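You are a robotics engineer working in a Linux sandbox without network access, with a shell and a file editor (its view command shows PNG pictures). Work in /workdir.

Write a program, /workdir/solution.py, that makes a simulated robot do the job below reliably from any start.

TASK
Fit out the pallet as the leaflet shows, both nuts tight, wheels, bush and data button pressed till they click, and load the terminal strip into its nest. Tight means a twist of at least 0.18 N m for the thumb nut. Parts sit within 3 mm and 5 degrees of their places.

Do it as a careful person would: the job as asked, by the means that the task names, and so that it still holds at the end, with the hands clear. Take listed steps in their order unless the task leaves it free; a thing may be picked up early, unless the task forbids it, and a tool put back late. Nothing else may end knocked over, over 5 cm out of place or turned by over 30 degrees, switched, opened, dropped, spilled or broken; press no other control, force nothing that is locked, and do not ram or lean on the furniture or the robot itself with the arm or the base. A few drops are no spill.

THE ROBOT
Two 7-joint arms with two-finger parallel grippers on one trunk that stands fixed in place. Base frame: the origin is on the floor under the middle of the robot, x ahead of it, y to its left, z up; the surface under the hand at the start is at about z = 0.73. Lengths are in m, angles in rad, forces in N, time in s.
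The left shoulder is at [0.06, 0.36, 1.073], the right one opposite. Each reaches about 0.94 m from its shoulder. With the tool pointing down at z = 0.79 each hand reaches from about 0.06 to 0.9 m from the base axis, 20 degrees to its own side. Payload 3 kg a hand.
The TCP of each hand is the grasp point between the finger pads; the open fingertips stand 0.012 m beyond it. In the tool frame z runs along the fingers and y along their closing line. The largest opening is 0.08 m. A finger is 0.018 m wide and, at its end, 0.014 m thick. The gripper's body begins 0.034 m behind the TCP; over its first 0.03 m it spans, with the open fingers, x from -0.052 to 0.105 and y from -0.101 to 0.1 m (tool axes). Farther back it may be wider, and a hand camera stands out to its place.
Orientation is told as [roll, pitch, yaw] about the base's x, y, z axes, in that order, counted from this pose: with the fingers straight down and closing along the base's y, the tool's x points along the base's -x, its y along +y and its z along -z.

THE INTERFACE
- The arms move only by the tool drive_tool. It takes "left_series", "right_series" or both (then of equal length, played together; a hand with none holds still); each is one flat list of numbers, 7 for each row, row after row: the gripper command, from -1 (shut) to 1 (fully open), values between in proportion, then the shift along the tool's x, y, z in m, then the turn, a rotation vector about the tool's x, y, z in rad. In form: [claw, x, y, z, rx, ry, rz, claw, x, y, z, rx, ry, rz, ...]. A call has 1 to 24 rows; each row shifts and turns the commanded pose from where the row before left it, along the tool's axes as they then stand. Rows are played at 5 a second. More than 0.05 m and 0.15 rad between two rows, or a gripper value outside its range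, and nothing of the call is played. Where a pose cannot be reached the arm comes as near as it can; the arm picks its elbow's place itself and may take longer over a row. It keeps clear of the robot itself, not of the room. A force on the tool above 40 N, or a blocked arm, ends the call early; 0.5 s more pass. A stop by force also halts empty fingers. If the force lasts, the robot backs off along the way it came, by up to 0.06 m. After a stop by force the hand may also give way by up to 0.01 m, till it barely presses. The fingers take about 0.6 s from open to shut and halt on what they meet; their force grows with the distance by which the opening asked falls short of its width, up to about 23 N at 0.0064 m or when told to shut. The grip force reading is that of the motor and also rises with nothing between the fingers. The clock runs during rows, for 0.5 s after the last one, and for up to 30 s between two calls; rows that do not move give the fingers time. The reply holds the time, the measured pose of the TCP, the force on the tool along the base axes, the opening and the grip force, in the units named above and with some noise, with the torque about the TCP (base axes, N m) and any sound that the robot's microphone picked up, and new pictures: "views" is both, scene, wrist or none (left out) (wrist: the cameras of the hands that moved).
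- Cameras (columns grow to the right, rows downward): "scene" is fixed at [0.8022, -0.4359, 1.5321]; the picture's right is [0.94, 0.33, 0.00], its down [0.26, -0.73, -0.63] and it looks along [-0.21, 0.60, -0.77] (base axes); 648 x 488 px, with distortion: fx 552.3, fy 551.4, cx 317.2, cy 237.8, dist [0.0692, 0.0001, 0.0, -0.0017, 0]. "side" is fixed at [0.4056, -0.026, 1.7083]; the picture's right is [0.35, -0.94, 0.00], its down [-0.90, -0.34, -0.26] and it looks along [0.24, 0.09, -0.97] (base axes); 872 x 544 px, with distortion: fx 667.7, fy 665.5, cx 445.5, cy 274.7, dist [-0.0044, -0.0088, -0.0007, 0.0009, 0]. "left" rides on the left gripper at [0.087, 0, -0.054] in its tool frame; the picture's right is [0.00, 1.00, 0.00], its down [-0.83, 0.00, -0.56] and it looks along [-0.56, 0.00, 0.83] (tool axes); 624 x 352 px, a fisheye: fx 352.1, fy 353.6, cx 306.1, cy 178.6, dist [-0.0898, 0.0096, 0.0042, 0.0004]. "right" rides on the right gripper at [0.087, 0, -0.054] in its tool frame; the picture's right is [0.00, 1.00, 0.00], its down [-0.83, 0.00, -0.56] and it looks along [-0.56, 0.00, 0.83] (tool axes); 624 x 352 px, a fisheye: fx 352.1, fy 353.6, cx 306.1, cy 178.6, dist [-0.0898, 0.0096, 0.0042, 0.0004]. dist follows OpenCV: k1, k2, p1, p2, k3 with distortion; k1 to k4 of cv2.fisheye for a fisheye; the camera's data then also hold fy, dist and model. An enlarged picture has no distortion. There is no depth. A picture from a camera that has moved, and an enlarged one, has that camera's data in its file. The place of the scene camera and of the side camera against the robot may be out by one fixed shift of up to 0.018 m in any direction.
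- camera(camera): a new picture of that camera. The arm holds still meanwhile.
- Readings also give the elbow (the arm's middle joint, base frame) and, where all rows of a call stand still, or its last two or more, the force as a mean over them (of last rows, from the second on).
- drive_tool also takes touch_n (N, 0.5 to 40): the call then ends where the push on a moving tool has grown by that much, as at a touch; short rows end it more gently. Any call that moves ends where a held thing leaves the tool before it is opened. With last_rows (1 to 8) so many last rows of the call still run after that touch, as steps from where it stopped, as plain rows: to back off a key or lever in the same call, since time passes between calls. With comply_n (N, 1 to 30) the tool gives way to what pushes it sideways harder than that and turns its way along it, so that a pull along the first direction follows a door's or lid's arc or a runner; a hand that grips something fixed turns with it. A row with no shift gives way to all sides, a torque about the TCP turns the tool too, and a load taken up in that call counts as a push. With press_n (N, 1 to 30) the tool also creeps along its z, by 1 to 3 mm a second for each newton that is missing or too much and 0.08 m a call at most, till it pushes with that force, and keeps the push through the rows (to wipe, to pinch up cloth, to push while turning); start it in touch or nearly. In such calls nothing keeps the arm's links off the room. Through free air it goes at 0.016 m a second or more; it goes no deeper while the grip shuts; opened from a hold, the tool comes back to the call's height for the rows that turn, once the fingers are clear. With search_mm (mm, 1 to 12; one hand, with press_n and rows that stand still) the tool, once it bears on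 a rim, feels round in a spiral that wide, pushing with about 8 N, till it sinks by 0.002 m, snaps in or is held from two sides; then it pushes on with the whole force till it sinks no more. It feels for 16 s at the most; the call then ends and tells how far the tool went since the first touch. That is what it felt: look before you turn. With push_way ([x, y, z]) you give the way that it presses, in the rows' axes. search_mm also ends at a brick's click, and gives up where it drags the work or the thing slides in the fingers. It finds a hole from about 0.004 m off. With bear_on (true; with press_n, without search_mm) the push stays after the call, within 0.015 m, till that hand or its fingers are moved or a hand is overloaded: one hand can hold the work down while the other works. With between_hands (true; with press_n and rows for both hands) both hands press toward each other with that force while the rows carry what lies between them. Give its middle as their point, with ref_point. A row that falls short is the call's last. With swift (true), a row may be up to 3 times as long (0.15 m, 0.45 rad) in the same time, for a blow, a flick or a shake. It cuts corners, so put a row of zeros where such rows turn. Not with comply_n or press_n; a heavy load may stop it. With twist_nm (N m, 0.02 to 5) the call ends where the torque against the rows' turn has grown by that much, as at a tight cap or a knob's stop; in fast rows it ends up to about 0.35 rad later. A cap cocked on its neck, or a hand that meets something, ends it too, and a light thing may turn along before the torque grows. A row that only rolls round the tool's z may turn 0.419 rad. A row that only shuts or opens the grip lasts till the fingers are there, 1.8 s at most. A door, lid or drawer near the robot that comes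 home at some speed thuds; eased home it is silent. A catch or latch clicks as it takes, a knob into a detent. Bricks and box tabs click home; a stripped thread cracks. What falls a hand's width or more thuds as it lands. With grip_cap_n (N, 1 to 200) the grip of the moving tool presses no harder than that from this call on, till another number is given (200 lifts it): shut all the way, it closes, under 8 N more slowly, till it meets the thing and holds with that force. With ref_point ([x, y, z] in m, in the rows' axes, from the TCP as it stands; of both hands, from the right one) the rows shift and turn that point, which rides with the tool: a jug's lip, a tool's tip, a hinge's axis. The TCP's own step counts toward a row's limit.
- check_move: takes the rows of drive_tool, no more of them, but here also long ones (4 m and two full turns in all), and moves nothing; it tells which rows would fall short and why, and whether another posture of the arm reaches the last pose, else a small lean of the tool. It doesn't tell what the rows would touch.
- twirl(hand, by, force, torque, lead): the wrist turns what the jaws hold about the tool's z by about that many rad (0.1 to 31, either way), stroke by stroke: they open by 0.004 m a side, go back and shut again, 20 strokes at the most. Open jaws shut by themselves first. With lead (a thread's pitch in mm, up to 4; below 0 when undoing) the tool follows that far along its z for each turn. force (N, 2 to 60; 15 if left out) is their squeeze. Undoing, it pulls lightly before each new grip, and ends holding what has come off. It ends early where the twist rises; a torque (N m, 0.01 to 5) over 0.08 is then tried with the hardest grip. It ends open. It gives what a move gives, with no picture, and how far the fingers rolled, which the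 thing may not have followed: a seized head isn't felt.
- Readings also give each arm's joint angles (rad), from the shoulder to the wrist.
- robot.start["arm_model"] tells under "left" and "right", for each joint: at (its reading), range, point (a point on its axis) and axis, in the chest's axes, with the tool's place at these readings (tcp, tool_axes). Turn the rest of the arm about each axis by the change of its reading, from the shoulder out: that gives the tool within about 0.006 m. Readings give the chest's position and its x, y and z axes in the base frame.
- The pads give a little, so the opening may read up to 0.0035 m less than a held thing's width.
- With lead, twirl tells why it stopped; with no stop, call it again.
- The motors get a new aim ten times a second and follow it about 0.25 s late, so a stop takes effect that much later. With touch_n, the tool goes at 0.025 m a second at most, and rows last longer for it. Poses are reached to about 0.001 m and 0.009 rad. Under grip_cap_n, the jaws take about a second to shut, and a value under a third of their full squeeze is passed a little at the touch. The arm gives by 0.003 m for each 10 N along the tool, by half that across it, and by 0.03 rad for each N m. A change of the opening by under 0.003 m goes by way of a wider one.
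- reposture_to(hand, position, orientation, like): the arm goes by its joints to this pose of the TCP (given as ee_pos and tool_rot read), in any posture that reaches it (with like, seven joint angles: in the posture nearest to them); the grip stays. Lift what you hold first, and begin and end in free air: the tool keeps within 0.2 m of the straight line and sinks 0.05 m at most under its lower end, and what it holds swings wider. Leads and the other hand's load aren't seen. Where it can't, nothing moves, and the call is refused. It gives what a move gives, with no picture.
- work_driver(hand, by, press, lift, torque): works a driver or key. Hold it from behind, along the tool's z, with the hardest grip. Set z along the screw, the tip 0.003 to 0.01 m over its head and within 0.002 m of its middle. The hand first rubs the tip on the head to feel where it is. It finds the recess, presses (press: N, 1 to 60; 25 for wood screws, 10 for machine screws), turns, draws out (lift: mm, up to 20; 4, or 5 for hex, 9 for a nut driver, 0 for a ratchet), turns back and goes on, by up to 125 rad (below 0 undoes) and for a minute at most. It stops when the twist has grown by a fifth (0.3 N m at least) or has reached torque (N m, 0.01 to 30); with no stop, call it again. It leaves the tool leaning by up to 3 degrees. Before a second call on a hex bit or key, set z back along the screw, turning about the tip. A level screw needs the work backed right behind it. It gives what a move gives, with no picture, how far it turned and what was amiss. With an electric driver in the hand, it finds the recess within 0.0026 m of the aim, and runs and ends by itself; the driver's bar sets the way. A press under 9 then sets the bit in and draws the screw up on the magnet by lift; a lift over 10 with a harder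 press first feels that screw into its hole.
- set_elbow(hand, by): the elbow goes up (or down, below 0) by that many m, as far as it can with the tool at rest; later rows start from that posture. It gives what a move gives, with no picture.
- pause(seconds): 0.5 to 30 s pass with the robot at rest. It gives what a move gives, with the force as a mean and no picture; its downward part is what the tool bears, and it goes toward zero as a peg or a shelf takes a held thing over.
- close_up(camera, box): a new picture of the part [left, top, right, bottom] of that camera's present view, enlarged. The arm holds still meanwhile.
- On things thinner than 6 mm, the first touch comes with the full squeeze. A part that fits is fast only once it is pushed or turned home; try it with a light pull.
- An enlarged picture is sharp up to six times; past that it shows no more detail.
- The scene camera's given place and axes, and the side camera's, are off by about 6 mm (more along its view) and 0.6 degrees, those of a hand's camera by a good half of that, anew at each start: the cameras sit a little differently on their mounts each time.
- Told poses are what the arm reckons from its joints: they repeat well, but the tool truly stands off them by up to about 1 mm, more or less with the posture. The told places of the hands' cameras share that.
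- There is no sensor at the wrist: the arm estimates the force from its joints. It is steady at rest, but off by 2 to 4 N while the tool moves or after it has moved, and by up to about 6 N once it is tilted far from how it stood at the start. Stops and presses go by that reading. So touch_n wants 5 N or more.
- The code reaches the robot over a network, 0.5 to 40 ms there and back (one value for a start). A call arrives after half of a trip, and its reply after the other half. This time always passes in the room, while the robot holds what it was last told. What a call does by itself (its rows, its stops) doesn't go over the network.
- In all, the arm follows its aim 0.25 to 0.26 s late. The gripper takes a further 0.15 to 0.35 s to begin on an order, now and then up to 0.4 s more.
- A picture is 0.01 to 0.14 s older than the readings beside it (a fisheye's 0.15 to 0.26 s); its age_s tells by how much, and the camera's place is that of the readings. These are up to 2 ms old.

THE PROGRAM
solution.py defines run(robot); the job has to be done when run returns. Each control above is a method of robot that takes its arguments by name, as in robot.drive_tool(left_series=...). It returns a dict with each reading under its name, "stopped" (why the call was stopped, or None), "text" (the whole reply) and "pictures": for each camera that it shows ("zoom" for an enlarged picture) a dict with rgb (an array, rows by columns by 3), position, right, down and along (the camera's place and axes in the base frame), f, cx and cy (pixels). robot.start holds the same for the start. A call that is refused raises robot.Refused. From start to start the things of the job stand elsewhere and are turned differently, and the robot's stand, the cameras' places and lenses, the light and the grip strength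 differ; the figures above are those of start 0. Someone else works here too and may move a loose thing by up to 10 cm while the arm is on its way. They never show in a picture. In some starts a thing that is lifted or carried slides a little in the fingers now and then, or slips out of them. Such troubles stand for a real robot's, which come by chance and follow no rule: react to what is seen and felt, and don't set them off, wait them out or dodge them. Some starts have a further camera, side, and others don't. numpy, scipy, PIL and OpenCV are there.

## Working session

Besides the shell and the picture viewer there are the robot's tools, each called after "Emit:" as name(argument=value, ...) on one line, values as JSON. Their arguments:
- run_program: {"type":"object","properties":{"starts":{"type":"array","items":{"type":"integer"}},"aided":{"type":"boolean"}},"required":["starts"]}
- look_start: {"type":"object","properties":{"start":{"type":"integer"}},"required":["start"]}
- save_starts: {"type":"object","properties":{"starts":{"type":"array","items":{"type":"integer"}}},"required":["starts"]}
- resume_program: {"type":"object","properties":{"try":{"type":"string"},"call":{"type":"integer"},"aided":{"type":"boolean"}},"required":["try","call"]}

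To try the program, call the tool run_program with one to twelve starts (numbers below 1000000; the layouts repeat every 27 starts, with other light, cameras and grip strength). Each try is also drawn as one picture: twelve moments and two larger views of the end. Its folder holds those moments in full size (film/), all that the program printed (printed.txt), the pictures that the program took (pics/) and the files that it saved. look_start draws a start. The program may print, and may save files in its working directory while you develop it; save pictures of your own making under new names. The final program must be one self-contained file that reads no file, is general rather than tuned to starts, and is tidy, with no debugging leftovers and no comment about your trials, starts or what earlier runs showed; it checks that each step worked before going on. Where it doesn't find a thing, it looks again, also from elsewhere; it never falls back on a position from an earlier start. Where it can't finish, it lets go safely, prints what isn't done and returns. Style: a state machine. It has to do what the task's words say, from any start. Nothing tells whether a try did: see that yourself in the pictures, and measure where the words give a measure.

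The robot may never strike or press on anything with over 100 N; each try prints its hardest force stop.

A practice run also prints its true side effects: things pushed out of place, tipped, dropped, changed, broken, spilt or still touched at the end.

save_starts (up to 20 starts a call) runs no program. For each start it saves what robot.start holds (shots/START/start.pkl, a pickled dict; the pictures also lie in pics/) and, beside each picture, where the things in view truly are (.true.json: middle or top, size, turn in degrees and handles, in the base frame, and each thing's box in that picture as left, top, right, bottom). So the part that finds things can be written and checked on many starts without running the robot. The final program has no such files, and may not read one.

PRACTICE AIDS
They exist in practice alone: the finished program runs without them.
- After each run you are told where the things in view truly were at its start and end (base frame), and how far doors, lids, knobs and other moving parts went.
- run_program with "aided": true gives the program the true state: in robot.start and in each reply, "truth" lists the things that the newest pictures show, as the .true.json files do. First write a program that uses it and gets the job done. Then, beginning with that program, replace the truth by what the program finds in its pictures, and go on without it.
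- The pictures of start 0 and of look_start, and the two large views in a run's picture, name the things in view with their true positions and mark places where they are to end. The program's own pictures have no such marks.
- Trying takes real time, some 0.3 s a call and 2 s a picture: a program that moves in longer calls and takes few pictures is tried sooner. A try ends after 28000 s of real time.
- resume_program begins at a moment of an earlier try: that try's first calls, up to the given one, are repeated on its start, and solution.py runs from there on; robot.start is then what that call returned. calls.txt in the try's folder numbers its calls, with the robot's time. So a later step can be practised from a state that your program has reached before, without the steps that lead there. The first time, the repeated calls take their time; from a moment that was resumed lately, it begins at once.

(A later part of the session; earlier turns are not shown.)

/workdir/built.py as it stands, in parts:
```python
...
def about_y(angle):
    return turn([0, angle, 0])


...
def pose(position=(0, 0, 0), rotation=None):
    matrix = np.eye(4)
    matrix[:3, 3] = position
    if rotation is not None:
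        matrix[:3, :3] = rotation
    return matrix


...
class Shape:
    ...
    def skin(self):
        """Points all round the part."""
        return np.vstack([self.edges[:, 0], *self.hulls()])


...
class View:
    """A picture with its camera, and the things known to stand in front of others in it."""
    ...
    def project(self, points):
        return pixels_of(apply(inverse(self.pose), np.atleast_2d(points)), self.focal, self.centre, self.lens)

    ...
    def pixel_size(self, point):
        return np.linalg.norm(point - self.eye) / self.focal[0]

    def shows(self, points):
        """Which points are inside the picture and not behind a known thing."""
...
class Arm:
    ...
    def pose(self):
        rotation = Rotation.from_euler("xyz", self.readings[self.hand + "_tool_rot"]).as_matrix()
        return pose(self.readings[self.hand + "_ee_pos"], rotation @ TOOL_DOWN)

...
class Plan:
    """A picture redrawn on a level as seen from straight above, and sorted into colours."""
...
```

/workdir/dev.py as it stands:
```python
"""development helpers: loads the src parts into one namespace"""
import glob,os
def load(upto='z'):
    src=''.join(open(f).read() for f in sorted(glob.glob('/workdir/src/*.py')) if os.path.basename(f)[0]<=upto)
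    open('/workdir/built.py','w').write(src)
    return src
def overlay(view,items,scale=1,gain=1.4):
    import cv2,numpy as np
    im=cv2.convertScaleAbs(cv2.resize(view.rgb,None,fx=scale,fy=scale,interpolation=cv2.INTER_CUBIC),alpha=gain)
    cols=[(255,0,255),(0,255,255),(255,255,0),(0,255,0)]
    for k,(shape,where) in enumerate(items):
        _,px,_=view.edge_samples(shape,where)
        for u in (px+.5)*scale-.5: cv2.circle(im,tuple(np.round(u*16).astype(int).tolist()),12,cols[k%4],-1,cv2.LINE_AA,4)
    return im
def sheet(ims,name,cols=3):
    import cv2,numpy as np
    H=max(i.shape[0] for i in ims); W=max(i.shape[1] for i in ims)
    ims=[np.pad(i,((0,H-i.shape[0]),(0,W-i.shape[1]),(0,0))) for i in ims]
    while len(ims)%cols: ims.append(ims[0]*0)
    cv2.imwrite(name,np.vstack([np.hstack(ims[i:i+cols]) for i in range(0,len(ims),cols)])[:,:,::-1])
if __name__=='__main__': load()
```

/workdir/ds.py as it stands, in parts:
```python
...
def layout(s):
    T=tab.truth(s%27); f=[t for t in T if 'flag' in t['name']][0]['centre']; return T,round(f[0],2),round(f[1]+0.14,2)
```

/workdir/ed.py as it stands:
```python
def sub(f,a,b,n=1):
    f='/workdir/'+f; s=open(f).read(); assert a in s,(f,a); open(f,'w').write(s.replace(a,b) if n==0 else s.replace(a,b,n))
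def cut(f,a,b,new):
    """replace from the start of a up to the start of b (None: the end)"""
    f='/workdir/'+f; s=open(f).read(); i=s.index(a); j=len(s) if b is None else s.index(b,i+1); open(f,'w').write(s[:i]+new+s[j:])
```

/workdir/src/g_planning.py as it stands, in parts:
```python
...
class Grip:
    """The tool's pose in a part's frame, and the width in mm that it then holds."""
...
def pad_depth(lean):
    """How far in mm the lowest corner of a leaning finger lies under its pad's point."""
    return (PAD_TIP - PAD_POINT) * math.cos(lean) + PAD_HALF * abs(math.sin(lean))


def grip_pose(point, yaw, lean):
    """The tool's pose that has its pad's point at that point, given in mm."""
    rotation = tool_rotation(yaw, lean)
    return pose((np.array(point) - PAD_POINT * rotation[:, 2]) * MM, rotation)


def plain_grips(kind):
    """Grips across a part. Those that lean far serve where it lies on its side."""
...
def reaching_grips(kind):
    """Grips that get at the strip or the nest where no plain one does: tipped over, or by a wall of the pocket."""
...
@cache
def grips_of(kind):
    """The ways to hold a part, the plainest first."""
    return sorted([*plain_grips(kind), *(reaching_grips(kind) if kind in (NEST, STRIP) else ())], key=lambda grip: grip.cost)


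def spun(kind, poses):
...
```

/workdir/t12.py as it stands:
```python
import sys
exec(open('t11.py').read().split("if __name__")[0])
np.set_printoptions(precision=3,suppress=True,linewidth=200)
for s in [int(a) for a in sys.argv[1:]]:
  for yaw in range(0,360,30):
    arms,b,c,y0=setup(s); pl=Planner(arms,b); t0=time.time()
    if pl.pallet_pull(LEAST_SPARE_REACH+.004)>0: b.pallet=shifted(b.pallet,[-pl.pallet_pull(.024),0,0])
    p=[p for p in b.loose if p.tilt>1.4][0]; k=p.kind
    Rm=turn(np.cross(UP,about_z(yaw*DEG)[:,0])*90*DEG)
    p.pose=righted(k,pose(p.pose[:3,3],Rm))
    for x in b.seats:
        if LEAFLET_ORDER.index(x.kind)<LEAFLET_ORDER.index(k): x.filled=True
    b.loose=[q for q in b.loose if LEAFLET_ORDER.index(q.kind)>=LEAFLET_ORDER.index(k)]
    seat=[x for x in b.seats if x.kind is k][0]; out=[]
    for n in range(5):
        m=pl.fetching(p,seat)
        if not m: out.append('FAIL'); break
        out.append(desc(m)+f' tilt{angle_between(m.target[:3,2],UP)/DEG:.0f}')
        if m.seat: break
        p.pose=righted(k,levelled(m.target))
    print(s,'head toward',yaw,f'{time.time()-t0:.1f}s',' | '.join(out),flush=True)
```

```bash
cd /workdir && cat > t13.py <<'E'
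import dev,ds,sys,glob; exec(dev.load('f'))
ims=[]
for s in (110,128,130,131):
    T,c,y0=ds.layout(s); t=[t for t in T if t['tilt']==90 and 'hose' not in t['name']][0]; P=np.array(t['centre'])
    best=None
    for f in sorted(glob.glob(f'runs/020_start{s}/pics/*.png')):
        try: v=View(ds.pic(f))
        except Exception as e: continue
        if v.shows(P[None])[0]:
            sz=v.pixel_size(P)
            if best is None or sz<best[0]: best=(sz,f,v)
    sz,f,v=best; print(s,f,sz)
    pl=Plan(v,P,(.04,.04),.0002); px=v.project(pl.points.reshape(-1,3)).reshape(*pl.points.shape[:2],2).astype(np.float32)
    ims.append(cv2.convertScaleAbs(cv2.remap(v.rgb,px,None,cv2.INTER_CUBIC),alpha=1.5)[::-1,::-1].copy())
dev.sheet(ims,'v/m.png',4)
E
python t13.py
```

```text
110 runs/020_start110/pics/028_zoom.png 0.00018747278986485
128 runs/020_start128/pics/000_right.png 0.001064267334292048
130 runs/020_start130/pics/034_zoom.png 0.00020160998739934892
131 runs/020_start131/pics/000_right.png 0.0010813343458682297
```

View /workdir/v/m.png

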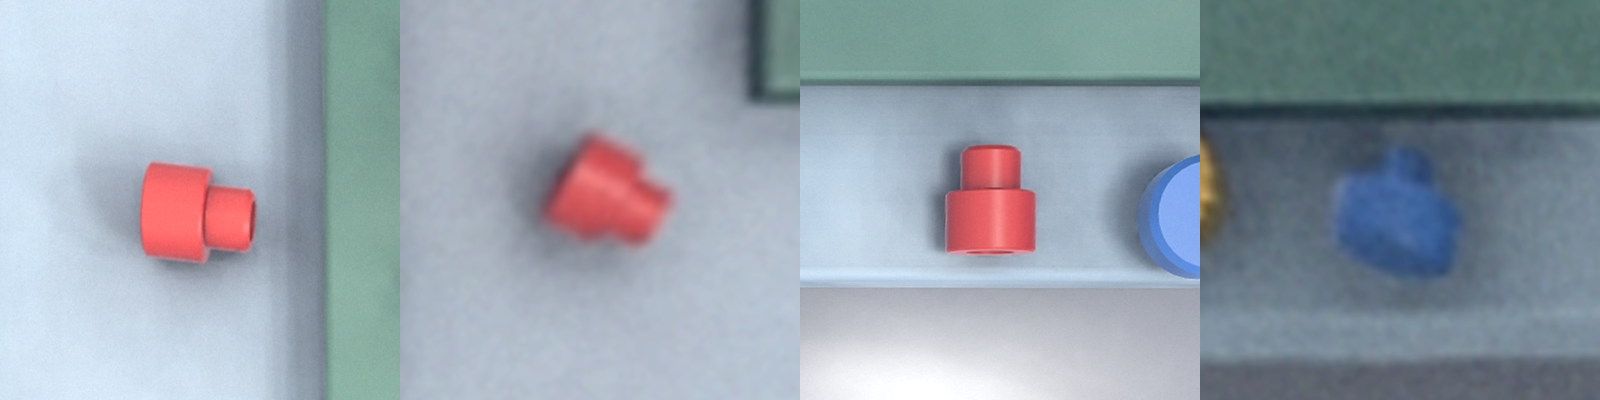

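```bash
cd /workdir && python - <<'E'
from ed import *
sub('src/g_planning.py','''@cache
def grips_of(kind):
    """The ways to hold a part, the plainest first."""
    return sorted([*plain_grips(kind), *(reaching_grips(kind) if kind in (NEST, STRIP) else ())], key=lambda grip: grip.cost)
''','''def lengthwise_grips(kind):
    """Grips from end to end of a round part that lies on its side."""
    heights = kind.shape.skin[:, 2] / MM
    point = [max(0, pad_depth(0) + 1.3 - kind.width / 2), 0, (heights.max() + heights.min()) / 2]
    for side in (-1, 1):
        tool = pose(np.array(point) * MM, about_y(90 * DEG)) @ grip_pose((0, 0, 0), side * 90 * DEG, 0)
        yield Grip(tool, np.ptp(heights), 5, firm=False)


@cache
def grips_of(kind):
    """The ways to hold a part, the plainest first."""
    others = lengthwise_grips(kind) if kind.spins == ROUND else reaching_grips(kind) if kind is not FLAG else ()
    return sorted([*plain_grips(kind), *others], key=lambda grip: grip.cost)
''')
E
python t12.py 2 22 20 23
```

```text
2 head toward 0 1.2s bush:R* c28.3 0/0 tilt90 | bush:R c11.1 50/40 tilt0
2 head toward 30 0.6s FAIL
2 head toward 60 0.7s bush:R* c19.6 40/40 tilt10 | bush:L c3.6 20/20 tilt0
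2 head toward 90 0.7s bush:R* c20.5 40/40 tilt10 | bush:L c3.6 20/20 tilt0
2 head toward 120 0.8s bush:R* c20.3 40/40 tilt10 | bush:L c3.6 20/20 tilt0
2 head toward 150 0.3s bush:R c15.7 30/60 tilt0
2 head toward 180 1.0s bush:R* c28.7 0/0 tilt90 | bush:L c11.5 60/30 tilt0
2 head toward 210 1.1s bush:R* c31.2 0/0 tilt90 | bush:L c11.5 60/30 tilt0
2 head toward 240 0.6s FAIL
2 head toward 270 1.1s bush:R* c27.9 10/10 tilt90 | bush:R c8.8 55/35 tilt0
2 head toward 300 0.6s FAIL
2 head toward 330 0.5s FAIL
22 head toward 0 0.4s bush:R c12.5 50/40 tilt0
22 head toward 30 0.6s FAIL
22 head toward 60 0.6s FAIL
22 head toward 90 1.8s bush:R* c27.5 0/0 tilt90 | bush:R c11.4 50/40 tilt0
22 head toward 120 0.6s FAIL
22 head toward 150 0.4s bush:R c10.0 55/35 tilt0
22 head toward 180 0.5s bush:L* c17.7 30/60 tilt0 | bush:L c3.5 20/20 tilt0
22 head toward 210 0.5s bush:L* c17.8 55/35 tilt0 | bush:R c3.5 tilt0
22 head toward 240 0.4s bush:L* c21.4 50/40 tilt0 | bush:R c3.5 tilt0
22 head toward 270 1.2s bush:R* c28.6 0/0 tilt90 | bush:R c12.7 35/55 tilt0
22 head toward 300 1.6s bush:R* c29.1 0/0 tilt90 | bush:R c12.7 35/55 tilt0
22 head toward 330 0.6s FAIL
20 head toward 0 5.4s bush:R* c36.2 0/0 tilt90 | bush:R* c18.2 50/40 tilt0 | bush:R c3.5 tilt0
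20 head toward 30 3.9s bush:R* c35.6 0/0 tilt90 | bush:R* c18.1 50/40 tilt0 | bush:R c3.5 tilt0
20 head toward 60 3.6s bush:R* c39.7 10/10 tilt90 | bush:L* c20.9 20/60 tilt10 | bush:L c3.4 20/20 tilt0
20 head toward 90 1.5s bush:R* c37.8 10/10 tilt90 | bush:R* c18.1 50/40 tilt0 | bush:R c3.5 tilt0
20 head toward 120 0.4s bush:R* c19.5 45/45 tilt0 | bush:R c3.5 tilt0
20 head toward 150 1.1s bush:R* c26.8 0/0 tilt90 | bush:R c9.3 60/30 tilt0
20 head toward 180 1.2s bush:R* c29.5 0/0 tilt90 | bush:R c12.1 30/60 tilt0
20 head toward 210 1.0s bush:R* c28.3 0/0 tilt90 | bush:L c10.4 60/30 tilt0
20 head toward 240 1.1s bush:R* c27.8 0/0 tilt90 | bush:L c10.5 50/40 tilt0
20 head toward 270 1.7s bush:R* c35.0 0/0 tilt90 | bush:R* c18.2 50/40 tilt0 | bush:R c3.5 tilt0
20 head toward 300 0.6s bush:R* c24.3 20/60 tilt10 | bush:R c3.5 tilt0
20 head toward 330 2.9s bush:R* c35.5 0/0 tilt90 | bush:R* c18.2 50/40 tilt0 | bush:R c3.5 tilt0
23 head toward 0 0.4s button:R* c21.4 45/45 tilt0 | button:L c4.2 20/20 tilt0
23 head toward 30 0.6s FAIL
23 head toward 60 0.6s FAIL
23 head toward 90 1.9s button:R* c37.2 0/0 tilt90 | button:L* c20.7 20/62 tilt8 | button:L c4.2 20/20 tilt0
23 head toward 120 2.2s button:R* c40.5 0/0 tilt90 | button:L* c20.7 20/62 tilt8 | button:L c4.2 20/20 tilt0
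23 head toward 150 0.4s button:L* c20.2 30/60 tilt0 | button:L c4.2 20/20 tilt0
23 head toward 180 0.6s button:L* c19.3 50/40 tilt0 | button:R c4.9 20/20 tilt0
23 head toward 210 1.4s button:R* c35.7 10/10 tilt90 | button:L* c17.2 55/35 tilt0 | button:L c4.2 20/20 tilt0
23 head toward 240 0.6s FAIL
23 head toward 270 1.4s button:R* c33.2 0/0 tilt90 | button:R* c16.7 55/35 tilt0 | button:L c4.2 20/20 tilt0
23 head toward 300 0.6s FAIL
23 head toward 330 0.6s FAIL
```

```bash
cd /workdir && cat xl.py | head -120; ls runs | tr '\n' ' '; for d in runs/01[4-9]*; do echo $d $(wc -l < $d/solution.py) $(grep -c twist_nm $d/solution.py) $(grep -c -i post $d/solution.py); done
```

```text
"""experiment helpers"""
import sys; sys.path.insert(0,'/workdir')
import dev; exec(dev.load('c'))
import pickle,re
np.set_printoptions(precision=2,suppress=True,linewidth=200)
ALONG=np.array([-0.5625,0,0.8268]); CAM=pose((0.0867,0,-0.0536),np.column_stack([[0,1,0],np.cross(ALONG,[0,1,0]),ALONG]))
LENS=[-0.0898,0.0096,0.0042,0.0004]
class A:
    def __init__(s,robot,h,shared):
        s.r=robot; s.h=h; s.sh=shared; s.aim=s.pose; s.grip=min(1,shared['last'][h+'_opening']/0.04-1); s.corr=np.eye(4)
    @property
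    def last(s): return s.sh['last']
    @property
    def pose(s): return pose(s.last[s.h+'_ee_pos'],Rotation.from_euler('xyz',s.last[s.h+'_tool_rot']).as_matrix()@TOOL_DOWN)
    @property
    def force(s): return np.array(s.last[s.h+'_wrist_force'])
    @property
    def opening(s): return s.last[s.h+'_opening']
    def rows(s,a,b,step=0.045):
        rv=turn_vector(a[:3,:3].T@b[:3,:3]); d=b[:3,3]-a[:3,3]
        n=int(max(1,np.ceil(np.linalg.norm(d)/step),np.ceil(np.linalg.norm(rv)/0.14)))
        return [[s.grip,*((a[:3,:3]@turn(rv*i/n)).T@d/n),*(rv/n)] for i in range(n)]
    def send(s,rows,**kw):
        for i in range(0,len(rows),24):
            s.sh['last']=s.r.drive_tool(**{s.h+'_series':[float(x) for r in rows[i:i+24] for x in r]},**kw); s.sh['n']+=1
            if s.last['stopped']: break
        return s.last
    def go(s,*goals,step=0.045,still=0,frm=None,**kw):
        a=s.aim if frm is None else frm; rows=[]; a0=a
        for b in goals: rows+=s.rows(a,b,step); a=b
        s.aim=a
        r=s.send(rows+[[s.grip,0,0,0,0,0,0]]*still,**kw)
        if r['stopped'] or 'press_n' in kw or 'comply_n' in kw:
            if "row's line" in (r['stopped'] or '') and len(goals)==1:
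                u=unit(a[:3,3]-a0[:3,3]); s.aim=shifted(a,u*((s.pose[:3,3]-a[:3,3])@u))
            else: s.aim=s.pose
        return r
    def press(s,n,rows=4,**kw):
        r=s.send([[s.grip,0,0,0,0,0,0]]*rows,press_n=n,**kw); s.aim=s.pose; return r
    def pick(s,g,w,up=0.06):
        s.grip=min(1,(w+0.016)/0.04-1); s.go(raised(s.aim,max(0,0.85-s.aim[2,3])),raised(g,0.08),g); s.jaw(0); s.say('shut'); s.go(raised(g,up))
    def release(s,extra=0.008,up=0.06):
        s.jaw(s.opening+extra); s.go(raised(s.aim,up))
    def truth(s,*names):
        s.jaw(s.grip*0.04+0.04,views='scene')
        for t in s.last['truth']:
            if any(n in t['name'] for n in names): print('   T',t['name'],t['centre'],t['yaw'],t['tilt'],t["foot_top_z"],t["size"],{k:v for k,v in t.items() if k not in('name','centre','size','yaw','tilt','foot_top_z','box')})
    def exact(s,b,n=3):
        for i in range(n):
            s.go(b,still=2)
            if distance(b,s.pose)<0.15*MM: break
    def jaw(s,w,n=1,**kw):
        s.grip=max(-1,min(1,w/0.04-1)); return s.send([[s.grip,0,0,0,0,0,0]]*n,**kw)
    def call(s,name,**kw):
        s.sh['last']=getattr(s.r,name)(**kw); s.sh['n']+=1; s.aim=s.pose; return s.last
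    def zoom(s,P,rad):
        c=s.pose@CAM; loc=apply(inverse(c),np.atleast_2d(P)); uv=pixels_of(loc,np.array([352.1,353.6]),np.array([306.1,178.6]),LENS)[0]
        r=min(rad/np.linalg.norm(loc)*352,176); uv=np.clip(uv,r,np.array([624,352])-r)
        z=s.r.close_up(camera=s.h,box=[int(round(x)) for x in (uv[0]-r,uv[1]-r,uv[0]+r,uv[1]+r)])['pictures']['zoom']; s.sh['n']+=1
        return z
    def say(s,tag,text=True):
        l=s.last; t=l['text']; extra=[x for x in t.split('\n') if not re.match(r'(time_s|left_|right_|chest|truth|left joints|right joints|stops so far)',x.strip())]
        print(f"[{s.sh['n']}] {tag}",s.pose[:3,3]*1e3,np.array(l[s.h+'_tool_rot'])/DEG,'F',s.force,'T',np.array(l[s.h+'_ft_torque']),'op %.1f gf %.1f'%(s.opening*1e3,l[s.h+'_finger_force']),'|'.join(extra)[:400] if text else '')
def arms(robot):
    sh={'last':robot.start,'n':0}; return A(robot,'left',sh),A(robot,'right',sh)
def tp(p,yaw=0,lean=0): return pose(p,tool_rotation(yaw*DEG,lean*DEG))
def look(P,dist,yaw,lean=0):
    R=tool_rotation(yaw*DEG,lean*DEG); return pose(np.array(P)-R@(ALONG*dist+CAM[:3,3]),R)
002_start1 004_start0 005_start0 006_start0 007_start0 007_start1 008_start0 009_start0 010_start0 011_start0 012_start0 013_start0 014_start0 015_start0 016_start18 016_start23 016_start3 016_start4 017_start18 017_start4 018_start0 019_start0 020_start108 020_start110 020_start112 020_start116 020_start119 020_start121 020_start124 020_start128 020_start130 020_start131 020_start132 020_start133 runs/014_start0 33 0 0
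runs/015_start0 23 1 0
runs/016_start18 28 0 0
runs/016_start23 28 0 0
runs/016_start3 28 0 0
runs/016_start4 28 0 0
runs/017_start18 18 0 0
runs/017_start4 18 0 0
runs/018_start0 20 1 0
runs/019_start0 18 2 0
```

```bash
cd /workdir && for r in 018_start0 019_start0 017_start4; do echo "== $r"; cat runs/$r/solution.py; cut -c1-330 runs/$r/printed.txt | tail -14; done
```

```text
== 018_start0
import sys; sys.path.insert(0,'/workdir')
from xl import *
def run(robot):
    L,R=arms(robot); P=np.array([0.742,0.01,0.757])
    L.jaw(0.04,3); L.aim=L.pose
    L.pick(tp([0.554,-0.008,0.750],0),0.026,0.1)
    t=tp(P+[0,0.062,0.030+0.020],20)
    L.go(raised(t,0.04),raised(t,0.004),still=3); L.go(raised(t,-0.02),step=0.003,touch_n=6); L.say('nut on'); L.truth('nut')
    a=np.pi; n=8; t0=L.last['time_s']
    for k in range(18):
        shut=[[-1,0,0,0,0,0,0]]*(1 if k else 0)
        r=L.send(shut+[[-1,0,0,0.0005/n,0,0,a/n]]*n,twist_nm=0.3); L.say('turned %.1f'%(r['time_s']-t0))
        if r['stopped']: break
        w=0.031/0.04-1
        L.send([[w,0,0,0,0,0,0]]+[[w,0,0,0,0,0,-a/n]]*n)
    L.jaw(0,4); L.say('still'); L.truth('nut','plate')
    for i in range(14):
        L.send([[-1,0,0,0,0,0,0.04 if i<8 else 0.12]]+[[-1,0,0,0,0,0,0]]*3); L.say('more')
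        if i%4==3: L.truth('nut','plate')
    L.truth('nut','plate')
   T thumb nut [0.742, 0.072, 0.781] 94.0 0 [0.774, 0.789] [0.026, 0.026, 0.015] {}
   T pallet plate [0.742, 0.01, 0.763] -90.0 0 [0.74, 0.787] [0.162, 0.132, 0.047] {}
[45] more [742.4  71.4 789.5] [  0.     0.   -69.79] F [-2.1  0.2  1.7] T [ 0.08 -0.37  0.04] op 24.7 gf 22.7 
[46] more [742.4  71.4 789.5] [  0.    0.  -76.6] F [-3.1  0.2  1.4] T [ 0.01 -0.39  0.12] op 25.0 gf 23.0 
[47] more [742.5  71.4 789.6] [  0.     0.   -83.71] F [-0.4 -1.2  0.3] T [ 0.08 -0.35  0.19] op 25.2 gf 23.0 
[48] more [742.5  71.3 789.6] [  0.     0.11 -90.58] F [-2.4  0.9  3. ] T [ 0.11 -0.25 -0.12] op 25.2 gf 23.5 
   T thumb nut [0.66, -0.153, 0.747] 77.0 0 [0.74, 0.755] [0.026, 0.026, 0.015] {}
   T thumb nut [0.742, 0.072, 0.781] 93.0 0 [0.774, 0.789] [0.026, 0.026, 0.015] {}
   T pallet plate [0.742, 0.01, 0.763] -90.0 0 [0.74, 0.787] [0.162, 0.132, 0.047] {}
[50] more [742.5  71.6 789.6] [  0.     0.11 -97.63] F [ 0.  -1.1  1.9] T [ 0.11 -0.3  -0.09] op 24.8 gf 23.0 
[51] more [742.6  71.8 789.7] [   0.      0.17 -103.99] F [0.  0.3 1.9] T [ 0.01 -0.31  0.19] op 24.7 gf 23.3 
   T thumb nut [0.66, -0.153, 0.747] 77.0 0 [0.74, 0.755] [0.026, 0.026, 0.015] {}
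   T thumb nut [0.742, 0.072, 0.781] 93.0 0 [0.774, 0.789] [0.026, 0.026, 0.015] {}
   T pallet plate [0.742, 0.01, 0.763] -90.0 0 [0.74, 0.787] [0.162, 0.132, 0.047] {}
== 019_start0
import sys; sys.path.insert(0,'/workdir')
from xl import *
def run(robot):
    L,R=arms(robot); L.grip=-1
    def nut():
        L.send([[L.grip,0,0,0,0,0,0]],views='wrist'); print('      nut',[(t['yaw'],t['centre']) for t in L.last['truth'] if 'nut' in t['name'] and t['centre'][2]>0.77])
    def short(tag): print(tag,'yaw %.1f'%(L.last['left_tool_rot'][2]/DEG),'Tz',L.last['left_ft_torque'][2],L.last['stopped'] and L.last['stopped'][:40],L.last.get('heard'))
    nut()
    for tw,step in ((0.25,0.03),(0.3,0.03),(0.35,0.03),(0.45,0.03),(0.45,0.1),(0.6,0.1)):
        L.send([[-1,0,0,0,0,0,step]]*int(0.4/step),twist_nm=tw); short('tw %.2f %.2f'%(tw,step)); nut()
    L.jaw(0.031); L.send([[L.grip,0,0,0,0,0,-0.3]]*6); L.jaw(0)
    L.call('twirl',hand='left',by=1.5,lead=1.0,force=25,torque=0.35); L.say('twirl'); L.grip=L.opening/0.04-1; nut(); L.jaw(0)
    for tw in (0.1,0.14,0.18,0.22,0.26,0.3,0.35):
        r=L.send([[-1,0,0,0,0,0,-0.02]]*8,twist_nm=tw); short('back %.2f'%tw); nut()
        if not r['stopped']: break
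    for i in range(12):
        L.send([[-1,0,0,0,0,0,0.02]]); short('fwd')
    nut()
      nut [(92.0, [0.742, 0.072, 0.781])]
fwd yaw -135.9 Tz 0.07 None None
fwd yaw -137.0 Tz 0.19 None None
fwd yaw -138.2 Tz 0.23 None None
fwd yaw -139.4 Tz 0.32 None None
fwd yaw -140.5 Tz 0.2 None None
fwd yaw -141.6 Tz 0.28 None None
fwd yaw -142.9 Tz 0.15 None None
fwd yaw -144.2 Tz 0.22 None None
fwd yaw -145.0 Tz 0.2 None None
fwd yaw -146.3 Tz 0.17 None None
fwd yaw -147.8 Tz 0.13 None None
fwd yaw -148.6 Tz 0.16 None None
      nut [(90.0, [0.742, 0.072, 0.781])]
== 017_start4
import sys; sys.path.insert(0,'/workdir')
from xl import *
def run(robot):
    L,R=arms(robot)
    f=[t for t in robot.start['truth'] if 'flag' in t['name']][0]['centre']; c,y0=f[0],f[1]+0.14
    P=np.array([c+0.04,y0,0.757]); key=(round(c*100),round(y0*100)); print(key)
    def both(d,n,still=0):
        d=np.array(d)/n
        L.sh['last']=robot.drive_tool(left_series=[-1,*(L.aim[:3,:3].T@d),0,0,0]*n+[-1,0,0,0,0,0,0]*still,right_series=[-1,*(R.aim[:3,:3].T@d),0,0,0]*n+[-1,0,0,0,0,0,0]*still); L.say('L'); R.say('R',0)
        L.aim=shifted(L.aim,n*d); R.aim=shifted(R.aim,n*d)
    R.go(tp([0.5,-0.4,1.0]))
    L.jaw(0.024); R.jaw(0.024); lean=20 if c>0.77 else 0
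    gl=tp(P+[-0.054,0.069,0.0175],-90,lean); gr=tp(P+[-0.054,-0.069,0.0175],90,lean)
    L.go(raised(gl,0.08),gl); R.go(raised(gr,0.08),gr); R.say('at'); print(R.last['right_joint angles']); L.jaw(0); R.jaw(0); L.say('shut'); R.say('shut')
    both([0,0,0.005],3,2); L.truth('plate','board')
    both([-0.05,0,0],12,2); L.truth('plate','board')
    both([0,0,-0.005],3,2)
    L.release(); R.release(); L.truth('plate','board')
[7] shut [786.  129.1 774.7] [  0.   -20.11 -90.01] F [ 1.  -0.9 -0.1] T [-0.1  -0.02  0.08] op 7.8 gf 34.2 
[7] shut [785.4  -8.9 774.4] [  0.11 -20.17  90.01] F [1.2 1.9 1.7] T [-0.29  0.21  0.02] op 7.8 gf 34.1 
[7] L [785.7 128.9 776.8] [ -0.4  -20.11 -89.9 ] F [ 0.5  0.1 -8.4] T [-0.21  0.09  0.  ] op 8.0 gf 34.0 
[7] R [785.3  -8.8 776.6] [  0.57 -20.23  89.9 ] F [ 0.4  0.6 -7.5] T [-0.24  0.18  0.  ] op 7.8 gf 34.2 
   T pallet kit board [0.8, 0.06, 0.741] -90.0 0 [0.73, 0.752] [0.62, 0.26, 0.022] {}
   T pallet plate [0.84, 0.06, 0.765] -90.0 1 [0.74, 0.79] [0.162, 0.132, 0.047] {}
[8] L [736.4 129.1 777.4] [ -0.23 -20.11 -89.9 ] F [ 2.3  0.4 -7.9] T [-0.1   0.14  0.02] op 8.0 gf 33.7 
[8] R [735.9  -8.9 777. ] [  0.4  -20.17  89.9 ] F [ 3.3 -1.1 -8.7] T [0.08 0.3  0.13] op 8.0 gf 33.9 
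   T pallet plate [0.79, 0.06, 0.765] -90.0 1 [0.74, 0.789] [0.162, 0.132, 0.047] {}
   T pallet kit board [0.8, 0.06, 0.741] -90.0 0 [0.73, 0.752] [0.62, 0.26, 0.022] {}
[9] L [735.7 129.1 775.4] [  0.   -20.11 -89.95] F [-1.3  2.3 -0.6] T [-0.15  0.   -0.02] op 7.8 gf 33.7 
[9] R [735.2  -8.8 775.1] [  0.11 -20.17  90.01] F [ 1.8 -0.5 -2.5] T [-0.21  0.3   0.13] op 7.8 gf 34.3 
   T pallet plate [0.79, 0.06, 0.763] -90.0 0 [0.74, 0.787] [0.162, 0.132, 0.047] {}
   T pallet kit board [0.8, 0.06, 0.741] -90.0 0 [0.73, 0.752] [0.62, 0.26, 0.022] {}
```

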